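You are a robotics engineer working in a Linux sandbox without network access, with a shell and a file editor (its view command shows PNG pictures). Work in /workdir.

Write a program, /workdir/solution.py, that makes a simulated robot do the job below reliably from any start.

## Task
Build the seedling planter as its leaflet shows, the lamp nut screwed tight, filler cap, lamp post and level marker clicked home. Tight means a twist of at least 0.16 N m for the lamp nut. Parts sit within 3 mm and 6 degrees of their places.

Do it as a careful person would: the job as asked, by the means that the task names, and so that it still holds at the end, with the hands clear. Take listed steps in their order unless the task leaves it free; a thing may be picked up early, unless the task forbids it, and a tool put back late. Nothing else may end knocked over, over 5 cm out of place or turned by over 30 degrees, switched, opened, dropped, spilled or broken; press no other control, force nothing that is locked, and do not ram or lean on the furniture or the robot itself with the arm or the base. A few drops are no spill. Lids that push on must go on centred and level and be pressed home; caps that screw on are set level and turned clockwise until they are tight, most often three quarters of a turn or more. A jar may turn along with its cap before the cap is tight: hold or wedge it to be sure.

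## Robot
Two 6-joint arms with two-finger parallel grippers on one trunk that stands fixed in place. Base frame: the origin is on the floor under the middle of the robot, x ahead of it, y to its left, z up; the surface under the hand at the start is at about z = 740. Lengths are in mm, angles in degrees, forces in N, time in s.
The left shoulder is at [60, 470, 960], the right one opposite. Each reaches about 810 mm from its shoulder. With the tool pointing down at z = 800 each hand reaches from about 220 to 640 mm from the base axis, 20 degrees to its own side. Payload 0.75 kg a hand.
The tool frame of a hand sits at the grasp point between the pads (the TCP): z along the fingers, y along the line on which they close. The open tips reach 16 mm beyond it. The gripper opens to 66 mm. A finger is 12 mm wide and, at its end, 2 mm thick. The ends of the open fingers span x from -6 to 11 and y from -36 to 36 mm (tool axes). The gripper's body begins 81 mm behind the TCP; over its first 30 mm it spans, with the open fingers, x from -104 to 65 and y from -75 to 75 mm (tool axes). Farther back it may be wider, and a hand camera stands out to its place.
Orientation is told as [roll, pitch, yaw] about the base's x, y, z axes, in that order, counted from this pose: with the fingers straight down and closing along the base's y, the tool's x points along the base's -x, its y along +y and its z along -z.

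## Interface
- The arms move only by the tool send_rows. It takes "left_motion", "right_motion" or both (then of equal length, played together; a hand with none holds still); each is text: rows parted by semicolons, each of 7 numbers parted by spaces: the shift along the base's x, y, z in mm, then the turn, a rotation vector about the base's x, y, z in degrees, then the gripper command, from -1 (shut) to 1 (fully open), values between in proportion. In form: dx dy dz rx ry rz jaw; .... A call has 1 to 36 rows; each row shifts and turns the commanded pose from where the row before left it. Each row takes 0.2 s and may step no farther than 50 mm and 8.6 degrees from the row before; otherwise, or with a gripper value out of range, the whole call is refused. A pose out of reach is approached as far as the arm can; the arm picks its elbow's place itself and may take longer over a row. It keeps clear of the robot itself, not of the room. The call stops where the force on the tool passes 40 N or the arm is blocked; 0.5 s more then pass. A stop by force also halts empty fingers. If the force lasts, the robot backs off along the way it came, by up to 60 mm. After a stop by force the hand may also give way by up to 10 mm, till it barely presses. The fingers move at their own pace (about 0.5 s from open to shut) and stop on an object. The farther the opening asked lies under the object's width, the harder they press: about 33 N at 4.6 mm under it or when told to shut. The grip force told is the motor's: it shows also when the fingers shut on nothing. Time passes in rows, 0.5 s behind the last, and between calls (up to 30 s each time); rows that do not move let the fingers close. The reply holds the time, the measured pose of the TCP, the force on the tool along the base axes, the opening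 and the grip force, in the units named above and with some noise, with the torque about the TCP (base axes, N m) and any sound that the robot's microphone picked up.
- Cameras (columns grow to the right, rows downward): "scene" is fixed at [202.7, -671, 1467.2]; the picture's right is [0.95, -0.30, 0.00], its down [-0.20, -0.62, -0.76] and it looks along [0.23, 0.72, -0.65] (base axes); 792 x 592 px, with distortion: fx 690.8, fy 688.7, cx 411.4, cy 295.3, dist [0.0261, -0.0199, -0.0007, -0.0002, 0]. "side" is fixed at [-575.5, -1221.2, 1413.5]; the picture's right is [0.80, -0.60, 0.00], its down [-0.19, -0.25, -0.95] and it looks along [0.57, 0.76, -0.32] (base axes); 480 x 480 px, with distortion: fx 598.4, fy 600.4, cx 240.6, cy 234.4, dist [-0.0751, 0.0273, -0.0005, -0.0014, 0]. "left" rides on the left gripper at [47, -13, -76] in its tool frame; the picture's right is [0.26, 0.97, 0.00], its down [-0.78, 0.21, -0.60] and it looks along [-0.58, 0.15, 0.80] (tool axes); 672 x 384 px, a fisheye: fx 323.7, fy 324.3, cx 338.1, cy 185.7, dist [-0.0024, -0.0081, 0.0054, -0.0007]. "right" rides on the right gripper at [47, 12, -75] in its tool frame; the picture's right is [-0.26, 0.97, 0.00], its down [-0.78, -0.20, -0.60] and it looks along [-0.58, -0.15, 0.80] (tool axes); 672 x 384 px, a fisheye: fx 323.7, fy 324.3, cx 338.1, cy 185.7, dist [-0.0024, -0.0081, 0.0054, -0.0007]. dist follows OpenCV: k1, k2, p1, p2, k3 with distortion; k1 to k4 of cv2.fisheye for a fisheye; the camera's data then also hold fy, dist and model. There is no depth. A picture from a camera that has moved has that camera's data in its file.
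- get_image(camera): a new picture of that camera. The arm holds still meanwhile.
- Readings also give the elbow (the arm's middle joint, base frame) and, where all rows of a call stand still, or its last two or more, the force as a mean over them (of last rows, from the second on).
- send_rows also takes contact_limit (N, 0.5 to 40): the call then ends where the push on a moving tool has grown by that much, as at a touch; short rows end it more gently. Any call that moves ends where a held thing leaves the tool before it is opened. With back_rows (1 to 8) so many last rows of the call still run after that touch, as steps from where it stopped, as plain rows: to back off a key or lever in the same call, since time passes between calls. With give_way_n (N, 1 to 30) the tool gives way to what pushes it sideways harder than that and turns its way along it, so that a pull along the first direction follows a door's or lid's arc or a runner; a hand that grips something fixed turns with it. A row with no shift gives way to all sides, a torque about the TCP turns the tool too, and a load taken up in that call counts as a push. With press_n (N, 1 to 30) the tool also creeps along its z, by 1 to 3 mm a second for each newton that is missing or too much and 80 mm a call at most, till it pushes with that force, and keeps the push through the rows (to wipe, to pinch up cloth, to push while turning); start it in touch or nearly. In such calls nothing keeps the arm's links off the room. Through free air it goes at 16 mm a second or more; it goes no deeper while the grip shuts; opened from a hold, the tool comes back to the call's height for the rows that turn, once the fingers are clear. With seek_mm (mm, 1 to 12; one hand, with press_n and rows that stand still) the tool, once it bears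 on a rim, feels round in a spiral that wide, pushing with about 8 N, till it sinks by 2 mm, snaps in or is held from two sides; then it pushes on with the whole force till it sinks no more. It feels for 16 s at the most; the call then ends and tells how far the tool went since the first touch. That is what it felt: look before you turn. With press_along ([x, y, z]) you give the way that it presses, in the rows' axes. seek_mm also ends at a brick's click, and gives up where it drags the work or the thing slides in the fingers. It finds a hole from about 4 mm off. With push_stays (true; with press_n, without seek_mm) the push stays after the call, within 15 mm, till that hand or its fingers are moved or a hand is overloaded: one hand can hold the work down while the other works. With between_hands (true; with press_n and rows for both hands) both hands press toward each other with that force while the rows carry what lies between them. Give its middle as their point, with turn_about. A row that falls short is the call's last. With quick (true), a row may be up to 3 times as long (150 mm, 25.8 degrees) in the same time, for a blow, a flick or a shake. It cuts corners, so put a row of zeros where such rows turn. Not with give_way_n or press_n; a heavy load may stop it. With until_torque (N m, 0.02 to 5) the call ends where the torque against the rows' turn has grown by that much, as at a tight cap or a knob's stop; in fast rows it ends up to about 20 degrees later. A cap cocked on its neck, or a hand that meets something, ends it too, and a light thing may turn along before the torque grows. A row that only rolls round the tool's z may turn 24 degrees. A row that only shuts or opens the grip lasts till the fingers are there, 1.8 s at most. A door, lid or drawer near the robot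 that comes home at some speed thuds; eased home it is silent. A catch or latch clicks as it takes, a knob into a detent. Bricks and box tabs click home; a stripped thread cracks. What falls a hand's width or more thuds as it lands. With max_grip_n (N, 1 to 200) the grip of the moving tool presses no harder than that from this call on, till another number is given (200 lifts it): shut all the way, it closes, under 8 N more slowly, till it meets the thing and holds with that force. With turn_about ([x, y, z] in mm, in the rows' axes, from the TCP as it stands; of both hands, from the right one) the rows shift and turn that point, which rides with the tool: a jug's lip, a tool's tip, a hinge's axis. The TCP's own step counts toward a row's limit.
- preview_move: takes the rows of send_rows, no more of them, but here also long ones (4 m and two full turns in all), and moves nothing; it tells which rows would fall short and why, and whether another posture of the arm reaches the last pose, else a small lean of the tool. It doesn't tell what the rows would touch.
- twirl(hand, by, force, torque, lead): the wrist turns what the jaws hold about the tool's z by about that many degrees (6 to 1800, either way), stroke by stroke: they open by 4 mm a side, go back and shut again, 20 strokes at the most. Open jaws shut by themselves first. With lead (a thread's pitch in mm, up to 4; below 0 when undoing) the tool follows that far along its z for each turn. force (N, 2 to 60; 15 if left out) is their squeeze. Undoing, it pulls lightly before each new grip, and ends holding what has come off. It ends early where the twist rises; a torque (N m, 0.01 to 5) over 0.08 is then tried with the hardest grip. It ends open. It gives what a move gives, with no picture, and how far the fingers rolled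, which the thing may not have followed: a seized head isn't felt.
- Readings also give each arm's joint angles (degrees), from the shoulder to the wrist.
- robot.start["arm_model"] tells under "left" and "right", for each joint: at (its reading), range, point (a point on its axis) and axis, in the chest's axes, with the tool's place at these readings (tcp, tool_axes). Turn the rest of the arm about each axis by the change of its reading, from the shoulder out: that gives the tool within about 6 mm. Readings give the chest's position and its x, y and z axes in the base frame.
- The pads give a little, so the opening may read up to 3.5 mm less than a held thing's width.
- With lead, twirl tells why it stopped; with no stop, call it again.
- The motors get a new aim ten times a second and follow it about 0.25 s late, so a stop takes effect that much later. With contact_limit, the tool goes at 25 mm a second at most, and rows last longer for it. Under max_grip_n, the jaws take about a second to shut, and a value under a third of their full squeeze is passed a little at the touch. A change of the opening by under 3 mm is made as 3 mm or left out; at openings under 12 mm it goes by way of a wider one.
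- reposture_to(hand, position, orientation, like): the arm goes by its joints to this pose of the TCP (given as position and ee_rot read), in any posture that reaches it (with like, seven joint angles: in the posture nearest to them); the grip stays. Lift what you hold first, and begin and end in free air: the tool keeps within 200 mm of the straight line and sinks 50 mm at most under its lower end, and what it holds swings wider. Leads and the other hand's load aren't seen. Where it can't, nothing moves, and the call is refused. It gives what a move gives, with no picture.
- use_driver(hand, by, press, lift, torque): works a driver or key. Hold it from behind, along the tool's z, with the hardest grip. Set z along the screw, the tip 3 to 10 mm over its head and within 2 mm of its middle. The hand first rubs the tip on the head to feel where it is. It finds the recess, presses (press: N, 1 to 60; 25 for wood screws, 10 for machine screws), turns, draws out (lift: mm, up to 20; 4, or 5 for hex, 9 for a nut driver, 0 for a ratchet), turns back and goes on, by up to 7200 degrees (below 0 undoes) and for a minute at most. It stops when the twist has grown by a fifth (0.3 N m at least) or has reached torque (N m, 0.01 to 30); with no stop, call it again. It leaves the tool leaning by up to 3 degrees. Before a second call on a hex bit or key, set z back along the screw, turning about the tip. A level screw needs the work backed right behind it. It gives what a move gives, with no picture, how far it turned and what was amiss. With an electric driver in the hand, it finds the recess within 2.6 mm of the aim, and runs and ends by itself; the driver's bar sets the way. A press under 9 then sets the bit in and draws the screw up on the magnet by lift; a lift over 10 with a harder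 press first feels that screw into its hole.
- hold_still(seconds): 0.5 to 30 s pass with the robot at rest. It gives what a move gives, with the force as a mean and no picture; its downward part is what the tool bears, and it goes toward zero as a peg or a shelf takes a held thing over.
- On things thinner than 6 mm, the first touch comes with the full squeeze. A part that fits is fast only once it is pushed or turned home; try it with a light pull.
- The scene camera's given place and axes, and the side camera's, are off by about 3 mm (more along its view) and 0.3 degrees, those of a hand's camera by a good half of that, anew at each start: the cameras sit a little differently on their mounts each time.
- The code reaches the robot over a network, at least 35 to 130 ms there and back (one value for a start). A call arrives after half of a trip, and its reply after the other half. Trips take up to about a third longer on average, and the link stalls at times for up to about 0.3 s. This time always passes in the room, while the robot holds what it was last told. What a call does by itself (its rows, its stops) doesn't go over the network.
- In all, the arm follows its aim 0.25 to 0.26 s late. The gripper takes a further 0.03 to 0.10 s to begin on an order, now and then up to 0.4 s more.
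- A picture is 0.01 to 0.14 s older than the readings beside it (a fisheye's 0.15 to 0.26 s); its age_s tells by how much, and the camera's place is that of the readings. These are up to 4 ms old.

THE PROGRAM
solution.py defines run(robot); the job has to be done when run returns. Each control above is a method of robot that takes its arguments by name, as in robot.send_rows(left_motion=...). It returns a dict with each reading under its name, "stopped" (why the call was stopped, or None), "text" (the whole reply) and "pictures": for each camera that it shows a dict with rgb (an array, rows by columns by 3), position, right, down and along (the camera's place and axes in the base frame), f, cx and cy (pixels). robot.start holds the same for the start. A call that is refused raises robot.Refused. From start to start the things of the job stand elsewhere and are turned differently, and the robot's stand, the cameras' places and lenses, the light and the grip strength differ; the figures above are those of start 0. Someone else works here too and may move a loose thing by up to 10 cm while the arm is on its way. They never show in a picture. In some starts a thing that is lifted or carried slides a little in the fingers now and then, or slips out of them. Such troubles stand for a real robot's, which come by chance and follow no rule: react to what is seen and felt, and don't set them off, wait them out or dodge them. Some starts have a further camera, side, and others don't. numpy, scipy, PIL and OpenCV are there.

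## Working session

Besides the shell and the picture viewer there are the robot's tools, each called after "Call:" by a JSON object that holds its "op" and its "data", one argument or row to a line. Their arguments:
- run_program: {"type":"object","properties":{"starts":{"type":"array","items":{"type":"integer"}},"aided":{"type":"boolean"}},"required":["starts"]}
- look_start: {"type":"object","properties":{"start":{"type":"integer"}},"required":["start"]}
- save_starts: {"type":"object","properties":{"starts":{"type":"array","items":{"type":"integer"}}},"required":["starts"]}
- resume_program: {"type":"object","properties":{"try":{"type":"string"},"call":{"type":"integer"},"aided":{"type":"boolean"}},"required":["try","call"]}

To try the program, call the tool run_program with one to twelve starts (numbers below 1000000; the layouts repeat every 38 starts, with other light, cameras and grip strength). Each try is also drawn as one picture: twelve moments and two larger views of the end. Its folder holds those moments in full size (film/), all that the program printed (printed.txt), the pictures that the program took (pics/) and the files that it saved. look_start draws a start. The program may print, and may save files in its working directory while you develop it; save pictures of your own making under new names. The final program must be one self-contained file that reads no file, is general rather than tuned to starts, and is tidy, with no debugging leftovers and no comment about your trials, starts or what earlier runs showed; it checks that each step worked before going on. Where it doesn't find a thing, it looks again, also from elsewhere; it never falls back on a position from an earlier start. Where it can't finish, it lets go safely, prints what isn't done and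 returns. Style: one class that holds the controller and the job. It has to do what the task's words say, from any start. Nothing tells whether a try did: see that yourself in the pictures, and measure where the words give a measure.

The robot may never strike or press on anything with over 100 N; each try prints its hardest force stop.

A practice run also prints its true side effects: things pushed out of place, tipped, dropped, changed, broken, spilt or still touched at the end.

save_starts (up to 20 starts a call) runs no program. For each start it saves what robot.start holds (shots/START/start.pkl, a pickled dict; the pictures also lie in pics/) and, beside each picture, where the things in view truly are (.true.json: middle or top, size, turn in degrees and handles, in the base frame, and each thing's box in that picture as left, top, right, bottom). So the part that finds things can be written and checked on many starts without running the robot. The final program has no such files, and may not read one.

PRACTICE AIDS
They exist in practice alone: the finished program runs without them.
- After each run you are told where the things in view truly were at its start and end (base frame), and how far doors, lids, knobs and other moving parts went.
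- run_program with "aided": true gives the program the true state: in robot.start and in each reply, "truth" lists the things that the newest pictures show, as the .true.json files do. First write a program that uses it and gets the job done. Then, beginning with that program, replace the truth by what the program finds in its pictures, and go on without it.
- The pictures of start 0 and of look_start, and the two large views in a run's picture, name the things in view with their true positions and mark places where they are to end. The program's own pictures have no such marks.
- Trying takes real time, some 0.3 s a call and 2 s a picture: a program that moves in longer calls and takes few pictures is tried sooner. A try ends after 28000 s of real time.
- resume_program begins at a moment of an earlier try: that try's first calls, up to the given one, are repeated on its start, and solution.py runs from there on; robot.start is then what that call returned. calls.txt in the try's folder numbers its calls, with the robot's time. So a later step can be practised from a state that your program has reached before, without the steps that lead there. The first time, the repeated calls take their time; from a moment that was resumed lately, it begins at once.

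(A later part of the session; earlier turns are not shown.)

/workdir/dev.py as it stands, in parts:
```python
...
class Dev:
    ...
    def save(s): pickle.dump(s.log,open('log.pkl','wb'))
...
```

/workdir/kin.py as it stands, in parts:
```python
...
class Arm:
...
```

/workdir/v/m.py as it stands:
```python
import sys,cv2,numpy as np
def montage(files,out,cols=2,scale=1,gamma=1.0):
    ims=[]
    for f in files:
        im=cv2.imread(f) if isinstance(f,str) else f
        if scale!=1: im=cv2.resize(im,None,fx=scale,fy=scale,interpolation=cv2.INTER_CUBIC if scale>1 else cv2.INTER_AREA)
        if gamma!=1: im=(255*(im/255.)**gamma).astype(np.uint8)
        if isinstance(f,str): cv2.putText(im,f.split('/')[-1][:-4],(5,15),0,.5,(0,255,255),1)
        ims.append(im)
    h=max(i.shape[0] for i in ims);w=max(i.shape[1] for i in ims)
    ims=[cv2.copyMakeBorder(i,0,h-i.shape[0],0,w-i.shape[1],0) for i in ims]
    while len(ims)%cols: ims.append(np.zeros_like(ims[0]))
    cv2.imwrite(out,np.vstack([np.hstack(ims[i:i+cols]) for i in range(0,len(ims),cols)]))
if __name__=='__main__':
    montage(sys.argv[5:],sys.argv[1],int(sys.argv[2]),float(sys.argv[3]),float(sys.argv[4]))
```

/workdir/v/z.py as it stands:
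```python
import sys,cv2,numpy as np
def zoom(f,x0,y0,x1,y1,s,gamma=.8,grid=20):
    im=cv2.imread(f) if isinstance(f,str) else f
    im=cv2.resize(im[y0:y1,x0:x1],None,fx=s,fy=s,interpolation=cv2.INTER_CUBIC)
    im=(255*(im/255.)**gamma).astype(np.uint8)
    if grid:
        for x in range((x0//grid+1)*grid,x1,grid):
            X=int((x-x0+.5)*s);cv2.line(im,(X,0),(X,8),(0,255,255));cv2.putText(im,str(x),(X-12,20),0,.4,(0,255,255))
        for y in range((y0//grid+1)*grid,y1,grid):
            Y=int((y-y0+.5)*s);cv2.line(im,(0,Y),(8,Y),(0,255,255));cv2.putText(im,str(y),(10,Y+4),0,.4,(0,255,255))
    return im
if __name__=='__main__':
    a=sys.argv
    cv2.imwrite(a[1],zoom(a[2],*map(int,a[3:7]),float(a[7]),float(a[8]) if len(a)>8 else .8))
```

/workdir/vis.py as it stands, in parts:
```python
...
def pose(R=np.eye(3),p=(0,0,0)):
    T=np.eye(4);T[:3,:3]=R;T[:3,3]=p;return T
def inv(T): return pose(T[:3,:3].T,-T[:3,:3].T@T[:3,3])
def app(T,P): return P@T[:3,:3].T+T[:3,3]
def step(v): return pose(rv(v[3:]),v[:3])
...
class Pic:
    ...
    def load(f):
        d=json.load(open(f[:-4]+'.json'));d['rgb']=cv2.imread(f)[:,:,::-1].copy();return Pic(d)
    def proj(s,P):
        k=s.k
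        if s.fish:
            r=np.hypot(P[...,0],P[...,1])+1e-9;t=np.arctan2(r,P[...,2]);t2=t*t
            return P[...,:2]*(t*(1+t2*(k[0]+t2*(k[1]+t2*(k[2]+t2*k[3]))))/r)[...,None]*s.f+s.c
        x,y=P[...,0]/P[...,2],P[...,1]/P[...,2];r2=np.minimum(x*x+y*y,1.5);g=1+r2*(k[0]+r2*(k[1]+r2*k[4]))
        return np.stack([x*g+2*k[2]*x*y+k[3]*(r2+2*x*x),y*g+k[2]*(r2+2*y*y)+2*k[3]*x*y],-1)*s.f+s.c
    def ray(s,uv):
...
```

View /workdir/v/a.jpg

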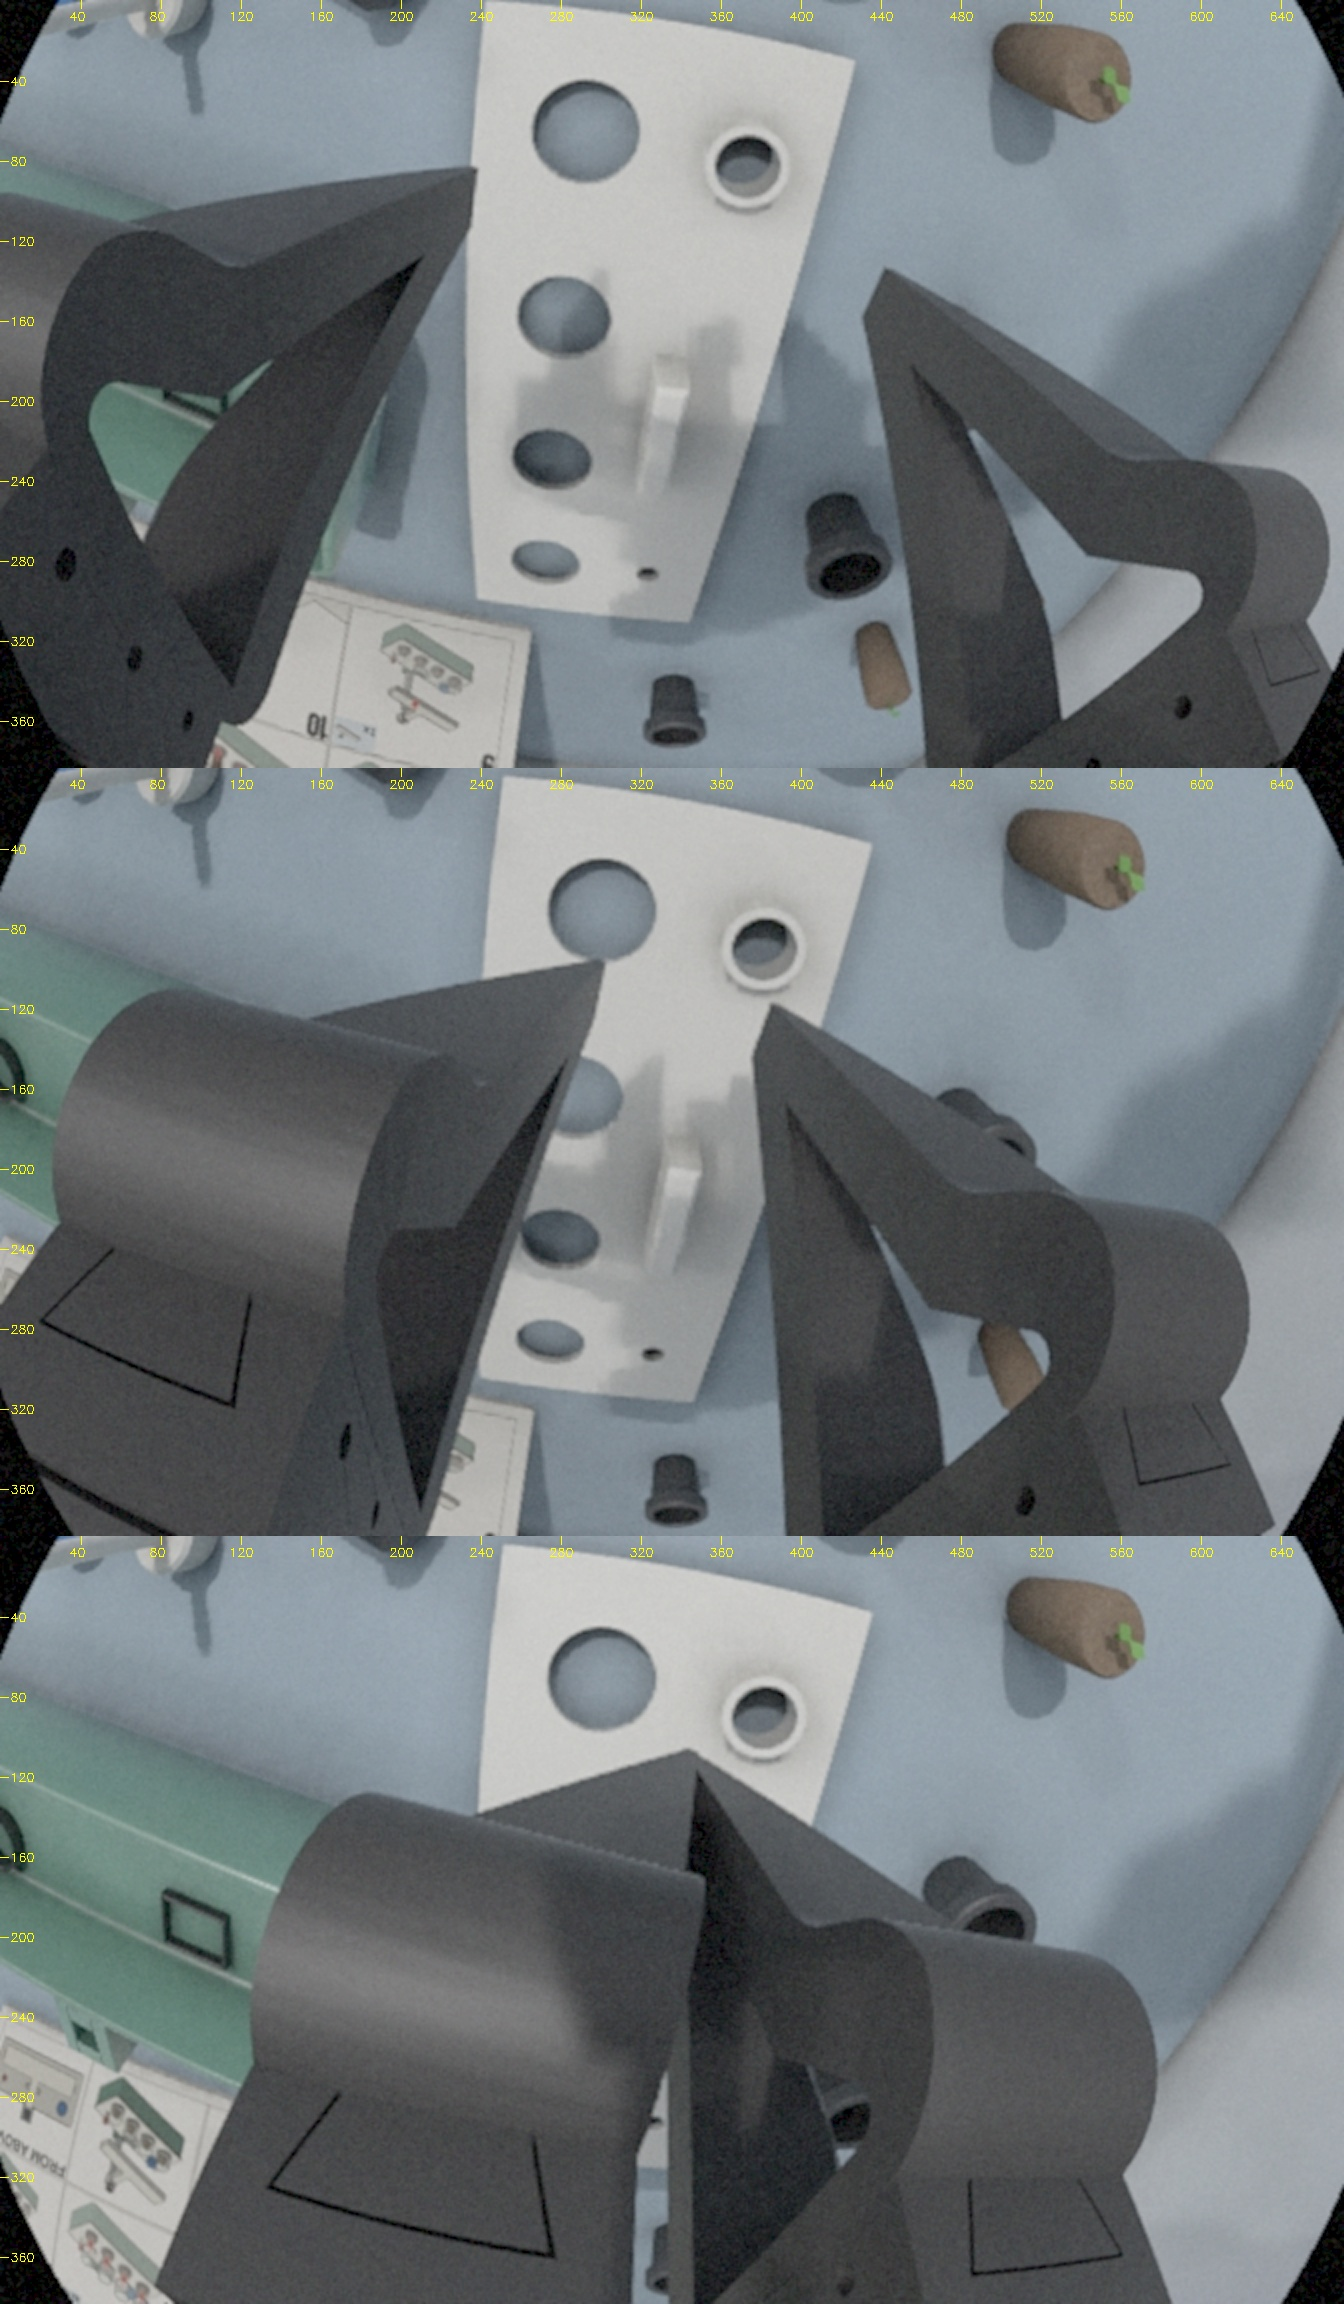

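```bash
cd /workdir; cat > v/g2.py <<'E'
import sys;sys.path.insert(0,'/workdir')
from vis import *
from kin import *
import pickle
np.set_printoptions(precision=2,suppress=True,linewidth=200)
M={'left':[],'right':[]}
for i in range(38):
    d=pickle.load(open(f'shots/{i}/start.pkl','rb'))
    for h in M:
        m=d['arm_model'][h];a=Arm(m,np.array(d['chest position']))
        p=Pic(d['pictures'][h]);M[h].append(inv(pose(a.R,d[h+'_position']))@p.T)
    if i<6: print(p.f,p.c,p.k,d['left_finger_gap'],d['chest position'])
for h in M:
    m=np.array(M[h]);print(h,np.round(m.mean(0),4).tolist(),m.std(0)[:3,3],m.std(0)[:3,:3].max()*57)
    print(m[:6,:3,3].ravel())
log=pickle.load(open('runs/005_start1/log.pkl','rb'))
P=[l for l in log if l['tag']=='pic']
p=Pic(P[17]['pic']);C=M['left'][1]
def ony(uv,y):
    d=p.ray(uv)@C[:3,:3].T;return C[:3,3]+d*((y-C[1,3])/d[:,1])[:,None]
print(ony([(237.5,84),(234,113),(130,350),(120,362),(120,132),(75,115),(40,130),(20,190),(23,222),(32,281),(66,329)],-32.95))
print(ony([(441.5,133),(431,158),(462,384),(558,230),(600,231),(625,260),(625,295),(614,314),(640,380),(591,353),(456,182),(543,276),(600,295)],32.95))
def tri(u1,g1,u2,g2,s):
    d1=p.ray(u1)[0]@C[:3,:3].T;d2=p.ray(u2)[0]@C[:3,:3].T
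    o1=C[:3,3]-[0,s*g1/2,0];o2=C[:3,3]-[0,s*g2/2,0]
    t=np.linalg.lstsq(np.c_[d1,-d2],o2-o1,rcond=None)[0];return o1+t[0]*d1,o2+t[1]*d2
print(tri((237.5,84),65.9,(301,96),25.9,-1),tri((441.5,133),65.9,(386,117),25.9,1),tri((591,353),65.9,(423,373),0,1),tri((653,310),65.9,(561,319),0,1),tri((614,314),65.9,(450,319),0,1),tri((30,228),25.9,(127,264),0,-1),tri((591,228),65.9,(487,207),25.9,1))
E
python3 v/g2.py
```

```text
[323.7 324.3] [338.1 185.7] [-0.   -0.01  0.01 -0.  ] 66.1 [-0.1, -0.1, 959.9]
[323.7 324.3] [338.1 185.7] [-0.   -0.01  0.01 -0.  ] 65.9 [-0.1, -0.2, 960.2]
[323.7 324.3] [338.1 185.7] [-0.   -0.01  0.01 -0.  ] 65.9 [0.0, 0.0, 960.0]
[323.7 324.3] [338.1 185.7] [-0.   -0.01  0.01 -0.  ] 66.1 [0.0, 0.1, 960.0]
[323.7 324.3] [338.1 185.7] [-0.   -0.01  0.01 -0.  ] 65.9 [-0.0, 0.0, 959.9]
[323.7 324.3] [338.1 185.7] [-0.   -0.01  0.01 -0.  ] 66.0 [-0.0, -0.0, 960.0]
left [[0.256, -0.7758, -0.5767, 47.2594], [0.9667, 0.2054, 0.1527, -12.4419], [-0.0, -0.5966, 0.8025, -75.547], [0.0, 0.0, 0.0, 1.0]] [0.39 0.38 0.19] 0.05116175319206871
[ 46.68 -12.11 -75.48  47.26 -12.14 -75.35  47.45 -12.95 -75.33  47.65 -12.5  -75.9   46.95 -11.89 -75.62  46.94 -12.8  -75.81]
right [[-0.256, -0.7758, -0.5767, 47.2024], [0.9667, -0.2054, -0.1528, 12.3379], [0.0, -0.5966, 0.8025, -75.7494], [0.0, 0.0, 0.0, 1.0]] [0.53 0.61 0.16] 0.05263584251898149
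[ 47.48  13.37 -75.67  48.    12.59 -75.56  46.51  11.66 -75.77  47.21  11.7  -75.77  47.83  12.82 -75.87  46.27  12.95 -75.73]
[[ 11.98 -32.95  12.83]
 [  2.38 -32.95  12.88]
 [ -4.47 -32.95 -59.3 ]
 [ -2.15 -32.95 -62.56]
 [ 27.72 -32.95 -46.73]
 [ 33.6  -32.95 -54.11]
 [ 34.69 -32.95 -58.85]
 [ 31.67 -32.95 -62.76]
 [ 29.19 -32.95 -63.76]
 [ 24.12 -32.95 -65.97]
 [ 15.46 -32.95 -66.04]]
[[ 10.57  32.95  16.8 ]
 [  1.    32.95  15.96]
 [-14.34  32.95 -54.3 ]
 [ 24.39  32.95 -42.91]
 [ 30.74  32.95 -49.83]
 [ 31.5   32.95 -56.56]
 [ 28.71  32.95 -60.55]
 [ 25.77  32.95 -61.6 ]
 [ 25.31  32.95 -72.27]
 [ 19.52  32.95 -64.23]
 [  6.51  32.95  -5.23]
 [ 17.02  32.95 -47.02]
 [ 25.13  32.95 -57.62]]
(array([10.34, -0.97, 16.94]), array([10.61, -0.97, 17.05])) (array([10.14,  0.52, 17.87]), array([10.22,  0.52, 17.9 ])) (array([ 15.87,   5.94, -62.76]), array([ 15.78,   5.94, -62.98])) (array([ 22.86,  23.88, -59.92]), array([ 22.87,  23.88, -59.9 ])) (array([ 22.93,   5.95, -59.78]), array([ 22.88,   5.95, -59.86])) (array([ 23.43, -25.1 , -60.41]), array([ 23.44, -25.1 , -60.4 ])) (array([ 31.42,  -4.26, -50.69]), array([ 31.03,  -4.25, -50.95]))
```

```bash
cd /workdir; cat > v/a1.py <<'E'
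import sys;sys.path.insert(0,'/workdir');sys.path.insert(0,'/workdir/v')
from vis import *
ims=[]
for i in range(16):
    im=cv2.imread(f'shots/{i}/pics/000_left.png');im=(255*(im/255.)**.6).astype(np.uint8)
    a=cv2.resize(np.hstack([im[65:135,200:260],im[115:185,410:470]]),None,fx=3,fy=3,interpolation=cv2.INTER_CUBIC)
    cv2.drawMarker(a,(int(38*3),int(19.5*3)),(0,255,255),0,8);cv2.drawMarker(a,(int(92*3),int(18.5*3)),(0,255,255),0,8)
    ims.append(a)
cv2.imwrite('v/a.jpg',np.vstack([np.hstack(ims[i:i+4]) for i in range(0,16,4)]))
ims=[cv2.resize(cv2.imread(f'shots/{i}/pics/000_scene.png'),(300,224),interpolation=cv2.INTER_AREA) for i in range(12,37)]
cv2.imwrite('v/b.jpg',np.vstack([np.hstack(ims[i:i+5]) for i in range(0,25,5)]))
E
python3 v/a1.py
```

```text
(no output)
```

View /workdir/v/a.jpg

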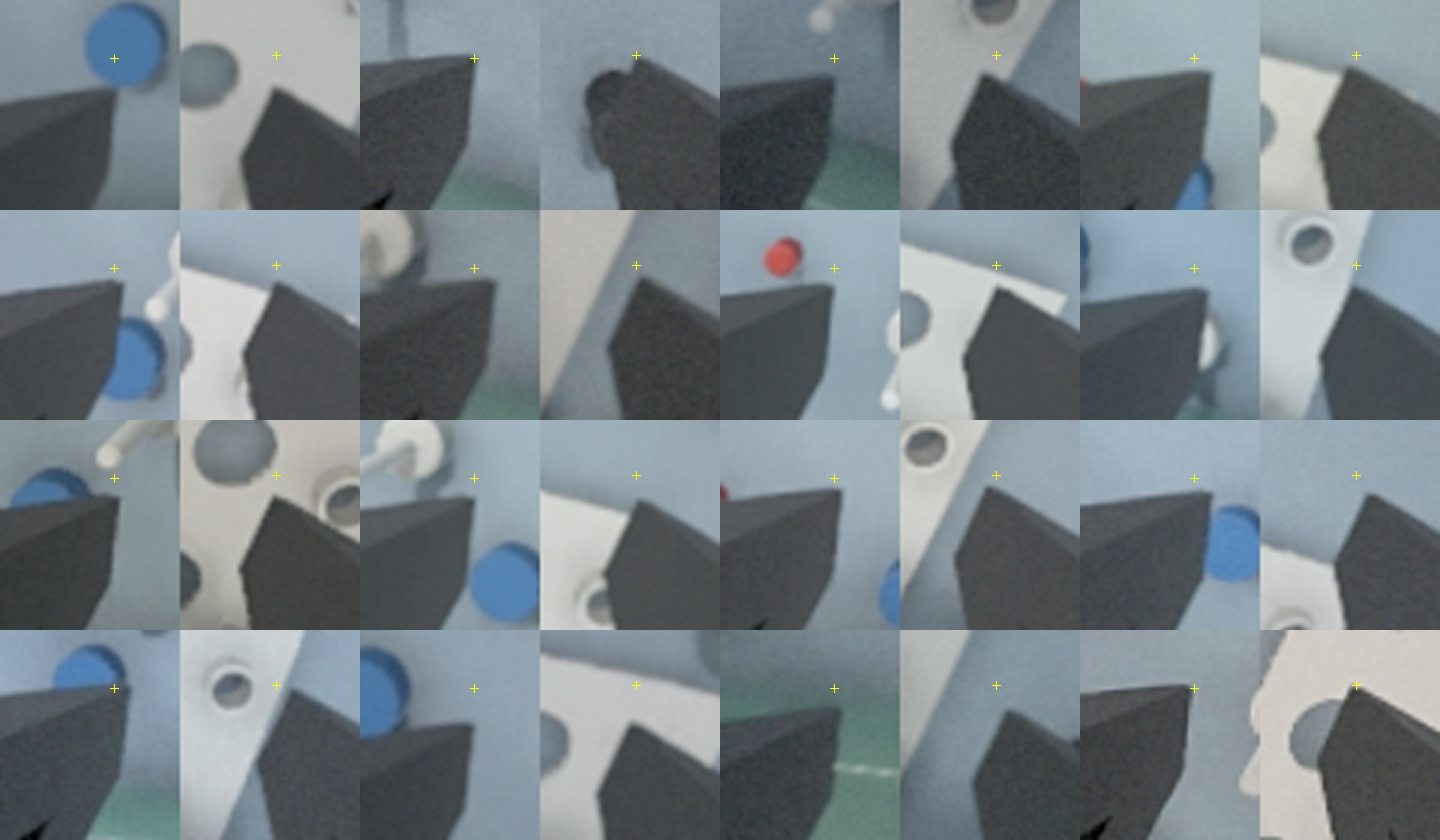

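View /workdir/v/b.jpg

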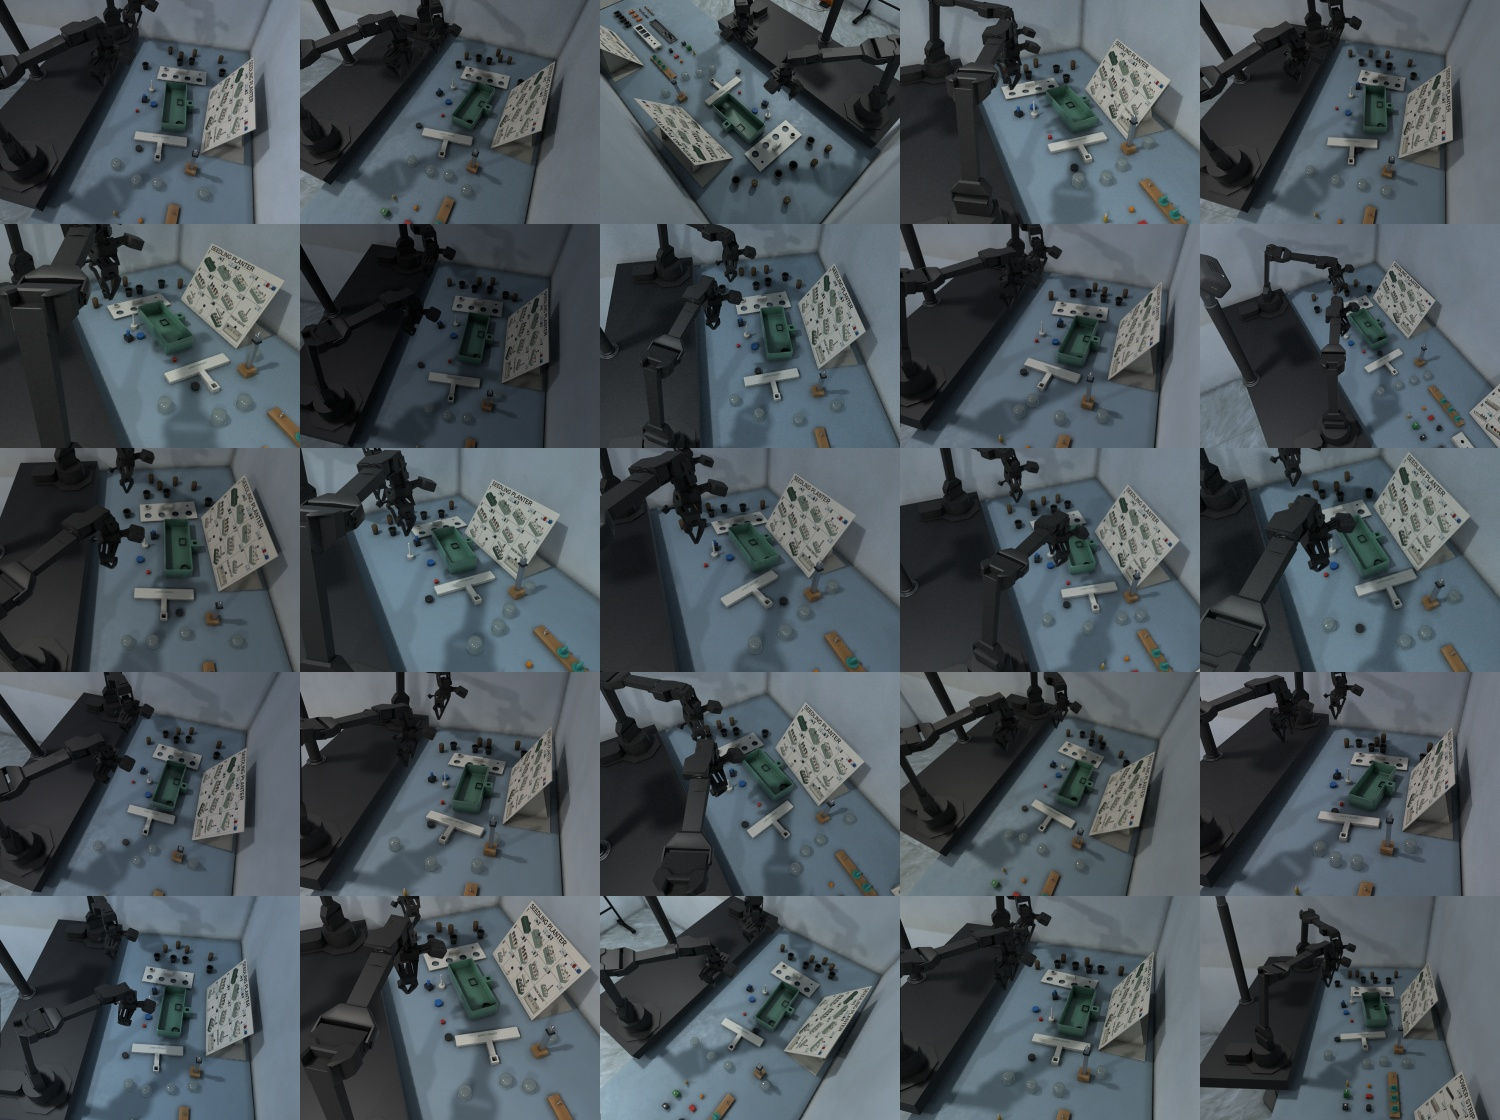

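```bash
cd /workdir
cat > v/fing.py <<'E'
import sys;sys.path.insert(0,'/workdir')
from vis import *
from kin import *
import pickle
from scipy.optimize import least_squares
from scipy.sparse import lil_matrix
np.set_printoptions(precision=2,suppress=True,linewidth=200)
CL=np.array([[0.256,-0.7758,-0.5767,47.23],[0.9667,0.2054,0.1527,-12.4],[0,-0.5966,0.8025,-75.65],[0,0,0,1]])
u,_,v=np.linalg.svd(CL[:3,:3]);CL[:3,:3]=u@v
CR=np.diag([1,-1,1,1.])@CL@np.diag([-1,1,1,1.]);MO={'left':CL,'right':CR}
data=[]
for i in range(38):
    d=pickle.load(open(f'shots/{i}/start.pkl','rb'))
    for k,h in enumerate(MO): data.append((2*i+k,h,d[h+'_finger_gap'],Pic(d['pictures'][h])))
for run,st in [a.split(':') for a in sys.argv[1:]]:
  log=pickle.load(open(run+'/log.pkl','rb'))
  for l in log:
    if l['tag']=='pic' and l['h'] in MO and l['r'][l['h']+'_finger_gap']<60: data.append((2*int(st)+(l['h']=='right'),l['h'],l['r'][l['h']+'_finger_gap'],Pic(l['pic'])))
# lines: endpoints (x,yout,z); outward 2d hint point inside the finger
L=np.array([[[-.5,.5,14],[-11,5,-52]],[[9,.7,16.5],[20,16,-38]],[[9,.7,16.5],[-.5,.5,16]]],float)
ts=[np.linspace(.04,.9,30),np.linspace(.05,.75,24),np.linspace(.2,.8,8)]
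def pts(L,gap):
    P=np.vstack([l[0]+t[:,None]*(l[1]-l[0]) for l,t in zip(L,ts)]);T=np.vstack([np.tile((l[1]-l[0])/np.linalg.norm(l[1]-l[0]),(len(t),1)) for l,t in zip(L,ts)])
    P=P+[0,gap/2,0];return np.vstack([P,P*[1,-1,1]]),np.vstack([T,T*[1,-1,1]])
X=np.zeros((76,6))
for it,S in enumerate([14,10,6,3,2,2]):
    obs=[]
    for k,h,gap,p in data:
        Ti=inv(MO[h]@step(X[k]));P,T=pts(L,gap);uv=p.proj(app(Ti,P));t=p.proj(app(Ti,P+.1*T))-uv;t/=np.linalg.norm(t,axis=1)[:,None];n=np.c_[-t[:,1],t[:,0]]
        c=np.array([4.,2,0])+[0,gap/2,0];cin=p.proj(app(Ti,np.repeat([c,c*[1,-1,1]],len(P)//2,0)));n*=np.sign(((uv-cin)*n).sum(1))[:,None]
        s=np.arange(-S-1,S+1.01,.25);g=(uv[:,None]+s[None,:,None]*n[:,None]).astype(np.float32)
        pr=cv2.remap(p.im.mean(2),g[...,0],g[...,1],cv2.INTER_CUBIC);gr=pr[:,8:]-pr[:,:-8];s=s[4:-4]
        j=gr.argmax(1).clip(1,len(s)-2);a=np.arange(len(j));y0,y1,y2=gr[a,j-1],gr[a,j],gr[a,j+1]
        o=s[j]+.25*np.clip(.5*(y0-y2)/(y0-2*y1+y2-1e-9),-1,1);ok=(y1>14)&(uv[:,1]<378)
        if gap<20: ok&=np.tile(np.r_[np.zeros(30),np.ones(24),np.zeros(8)],2)>0
        obs.append((uv+o[:,None]*n,n,ok*(1 if gap>60 else 2)))
    def res(z):
        l=z[:18].reshape(3,2,3);x=z[18:].reshape(76,6);r=[]
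        for (k,h,gap,p),(uv,n,ok) in zip(data,obs):
            r.append(((p.proj(app(inv(MO[h]@step(x[k])),pts(l,gap)[0]))-uv)*n).sum(1)*ok/.5)
        return np.concatenate(r+[(x/[1.5,1.5,2,.004,.004,.004]).ravel(),(l-L).ravel()/10])
    z=np.r_[L.ravel(),X.ravel()];N=len(obs[0][0]);sp=lil_matrix((len(data)*N+456+18,len(z)))
    sp[:,:18]=1
    for i,dd in enumerate(data): sp[i*N:(i+1)*N,18+6*dd[0]:24+6*dd[0]]=1
    for i in range(456): sp[len(data)*N+i,18+i]=1
    from scipy.optimize._numdiff import approx_derivative
    for _ in range(4):
        r=res(z);Jm=approx_derivative(res,z,method='2-point',sparsity=sp).tocsr();w=np.ones(len(r));w[:len(data)*N]=1/(1+(r[:len(data)*N]/(S/2+.5))**2)**2
        Jw=Jm.multiply(w[:,None]).tocsr();z=z-np.linalg.solve((Jm.T@Jw).toarray(),Jw.T@r)
    L=z[:18].reshape(3,2,3);X=z[18:].reshape(76,6)
    rr=res(z)[:len(data)*N]*.5;print(S,np.median(abs(rr[rr!=0])),L.tolist() if it==5 else L.ravel())
print(X.mean(0),X.std(0)[:3],np.degrees(X.std(0)[3:]),X[2],X[3])
np.save('v/mounts.npy',X)
rr=rr.reshape(len(data),N);print(np.array([np.median(c[c!=0]) if c.any() else 0 for c in rr[:76:2].T]))
E
time python3 v/fing.py runs/005_start1:1
```

```text
14 0.15417976249841803 [ -2.45   0.51   6.84 -23.52   6.99 -61.3   14.11   6.9   -7.2   22.22  20.69 -43.73  -1.25  -0.12  15.51 -13.51  -0.33  14.96]
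10 0.18450965779761752 [ -3.31   0.5   10.9  -18.83   4.85 -33.92  16.16  12.58 -16.05  20.14  22.09 -37.23 -57.2   -1.43   4.33 -45.1    8.04  35.28]
6 0.349783912818582 [ -0.48  -0.19  18.35 -17.03   4.41 -28.    11.96   6.73   0.57  16.38  15.4  -19.14 -54.35   0.17  10.03 -41.    10.29  46.07]
3 0.33361477633674497 [  4.01  -1.36  30.31 -15.9    3.97 -25.57   9.15   3.1   11.82  14.69  14.56 -14.85 -54.4   -0.77   8.08 -41.11   9.85  44.71]
2 0.529496725574222 [  6.06  -1.88  36.82 -12.42   3.09 -16.    14.37  12.04  -9.97  16.23  17.14 -21.02 -52.75  -0.75   8.41 -41.45   9.81  45.03]
2 0.17767613340177824 [[[7.529776087849867, -2.289499895801696, 41.065023967470715], [-12.653339520574677, 3.108883154156996, -15.801198361605344]], [[13.89297720086691, 12.282358668680155, -9.314184563716015], [16.089860281559204, 17.75509960316796, -21.083005216349868]], [[-53.335843823487885, -0.9224368406334964, 9.051737488841148], [-43.32542715606437, 10.267777872074861, 46.09910446022678]]]
[0.17 0.   0.   0.   0.   0.  ] [1.06 1.02 1.87] [0.05 0.06 0.06] [-0.11  1.15  2.24  0.    0.    0.  ] [-0.88  0.61  3.67 -0.   -0.    0.  ]
[ 1.33  0.02 -0.53 -1.61 -1.69 -0.74  0.57  0.53 -1.48 -1.89  1.89  2.07  0.14 -0.06 -0.06 -0.02 -0.    0.02  0.04  0.04  0.02 -0.02  0.02  0.06  0.04 -0.01  0.09  0.15  0.05  0.1  -0.09 -0.17 -0.08
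 -0.07 -0.04 -0.04 -0.01  0.01 -0.04 -0.01  0.04 -0.08 -0.09 -0.07 -0.17 -0.17 -0.14 -0.2  -0.17 -0.11 -0.18 -0.16 -0.1  -0.01  2.23 -0.48  0.24 -0.59  0.31  1.45  1.72 -0.19 -0.12 -0.26 -0.5   0.17
  0.02 -1.9   0.05  0.02  0.    0.    2.13  1.48  0.04 -0.01  0.03  0.03  0.03 -0.03 -0.04  0.01 -0.01  0.02  0.03  0.08 -0.01  0.11  0.1   0.06  0.1   0.06 -0.24 -0.28 -0.22 -0.21 -0.26 -0.24 -0.17
 -0.25 -0.27 -0.29 -0.29 -0.24 -0.27 -0.23 -0.21 -0.19 -0.19 -0.26 -0.27 -0.33 -0.3  -0.25 -0.27 -0.29  1.14 -1.15 -0.85  0.34 -0.68 -0.54  0.13 -0.67]
real	0m8.739s
user	0m8.234s
sys	0m0.575s
```

```bash
cd /workdir; python3 - <<'E'
s=open('v/fing.py').read()
s=s.replace("L=np.array([[[-.5,.5,14],[-11,5,-52]],[[9,.7,16.5],[20,16,-38]],[[9,.7,16.5],[-.5,.5,16]]],float)","L=np.array([[[-1,.3,15],[-18,5,-45]],[[10,2,15],[20,20,-35]],[[10,.5,16],[-1,.5,16]]],float)\nSG=np.array([[[10,10,.01],[10,10,.01]],[[10,10,.01],[10,10,.01]],[[.01,2,2],[.01,2,2]]])")
s=s.replace("(l-L).ravel()/10","((l-L)/SG).ravel()")
s=s.replace("print(S,np.median(abs(rr[rr!=0])),L.tolist() if it==5 else L.ravel())","print(S,np.median(abs(rr[rr!=0])),L.ravel())")
s+='''
ims=[]
for k,h,gap,p in [data[0],data[5],data[-3],data[-1]]:
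    im=cv2.resize((255*(p.rgb[:,:,::-1]/255.)**.6).astype(np.uint8)[40:,80:560],None,fx=1.5,fy=1.5)
    for u in (p.proj(app(inv(MO[h]@step(X[k])),pts(L,gap)[0]))-[80,40]+.5)*1.5: cv2.circle(im,tuple(int(a) for a in u),1,(0,0,255),-1)
    ims.append(im)
cv2.imwrite('v/a.jpg',np.vstack([np.hstack(ims[:2]),np.hstack(ims[2:])]))
'''
open('v/fing.py','w').write(s)
E
python3 v/fing.py runs/005_start1:1
```

```text
14 0.12703193086561188 [ -1.31   0.02  15.   -22.42   5.81 -45.     9.33   1.62  15.    19.78  21.59 -35.    10.     0.17  16.69  -1.    -0.05  16.21]
10 0.11158288951458273 [ -1.37   0.03  15.   -22.69   5.87 -45.     9.07   1.86  15.    19.57  21.78 -35.    10.     0.23  16.51  -1.    -0.02  15.94]
6 0.10874226189161162 [ -1.5    0.07  15.   -22.95   5.98 -45.     8.84   2.53  15.    19.19  22.98 -35.    10.     0.19  16.37  -1.    -0.02  15.92]
3 0.10228295431516028 [ -1.52   0.08  15.   -23.01   6.   -45.     8.79   2.72  15.    19.03  23.51 -35.    10.     0.17  16.32  -1.    -0.03  15.88]
2 0.10225213837695102 [ -1.52   0.08  15.   -22.98   5.98 -45.     8.77   2.8   15.    19.02  23.52 -35.    10.     0.18  16.34  -1.    -0.05  15.84]
2 0.10123862383255719 [ -1.53   0.08  15.   -22.97   5.97 -45.     8.77   2.8   15.    19.04  23.48 -35.    10.     0.17  16.32  -1.    -0.04  15.88]
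[ 0.07 -0.01 -0.02 -0.    0.    0.  ] [1.08 1.09 1.91] [0.1  0.1  0.09] [-0.11  2.01  1.78  0.    0.    0.  ] [-1.14  0.45  3.55 -0.    0.    0.  ]
[-0.01 -0.    0.02 -0.02  0.01 -0.01 -0.09 -0.09 -0.03 -0.05 -0.04 -0.06 -0.03 -0.03  0.01 -0.03  0.02  0.01  0.02  0.02 -0.   -0.01  0.01 -0.01 -0.01 -0.01 -0.01 -0.01  0.02  0.04  0.14  0.09  0.08
  0.06  0.02  0.02  0.04  0.06 -0.02  0.01 -0.03  0.02  0.02 -0.04 -0.06 -0.08 -0.05 -0.04 -0.13 -0.06 -0.03 -0.07 -0.01 -0.01 -0.02 -0.01  0.05  0.05  0.05  0.03  0.03  0.04  0.05  0.01  0.02 -0.04
 -0.    0.01  0.02  0.01 -0.01 -0.02  0.01  0.06 -0.01 -0.02 -0.05 -0.01 -0.05 -0.09 -0.01 -0.03 -0.04  0.08 -0.05 -0.04  0.06 -0.02 -0.04 -0.01 -0.02 -0.06 -0.03 -0.06 -0.07 -0.05 -0.1  -0.02 -0.03
  0.01 -0.03 -0.03  0.01 -0.01 -0.01  0.03 -0.04 -0.03 -0.05 -0.01  0.04  0.03  0.03 -0.01  0.    0.05 -0.04  0.02  0.02  0.06  0.04  0.01 -0.   -0.01]
```

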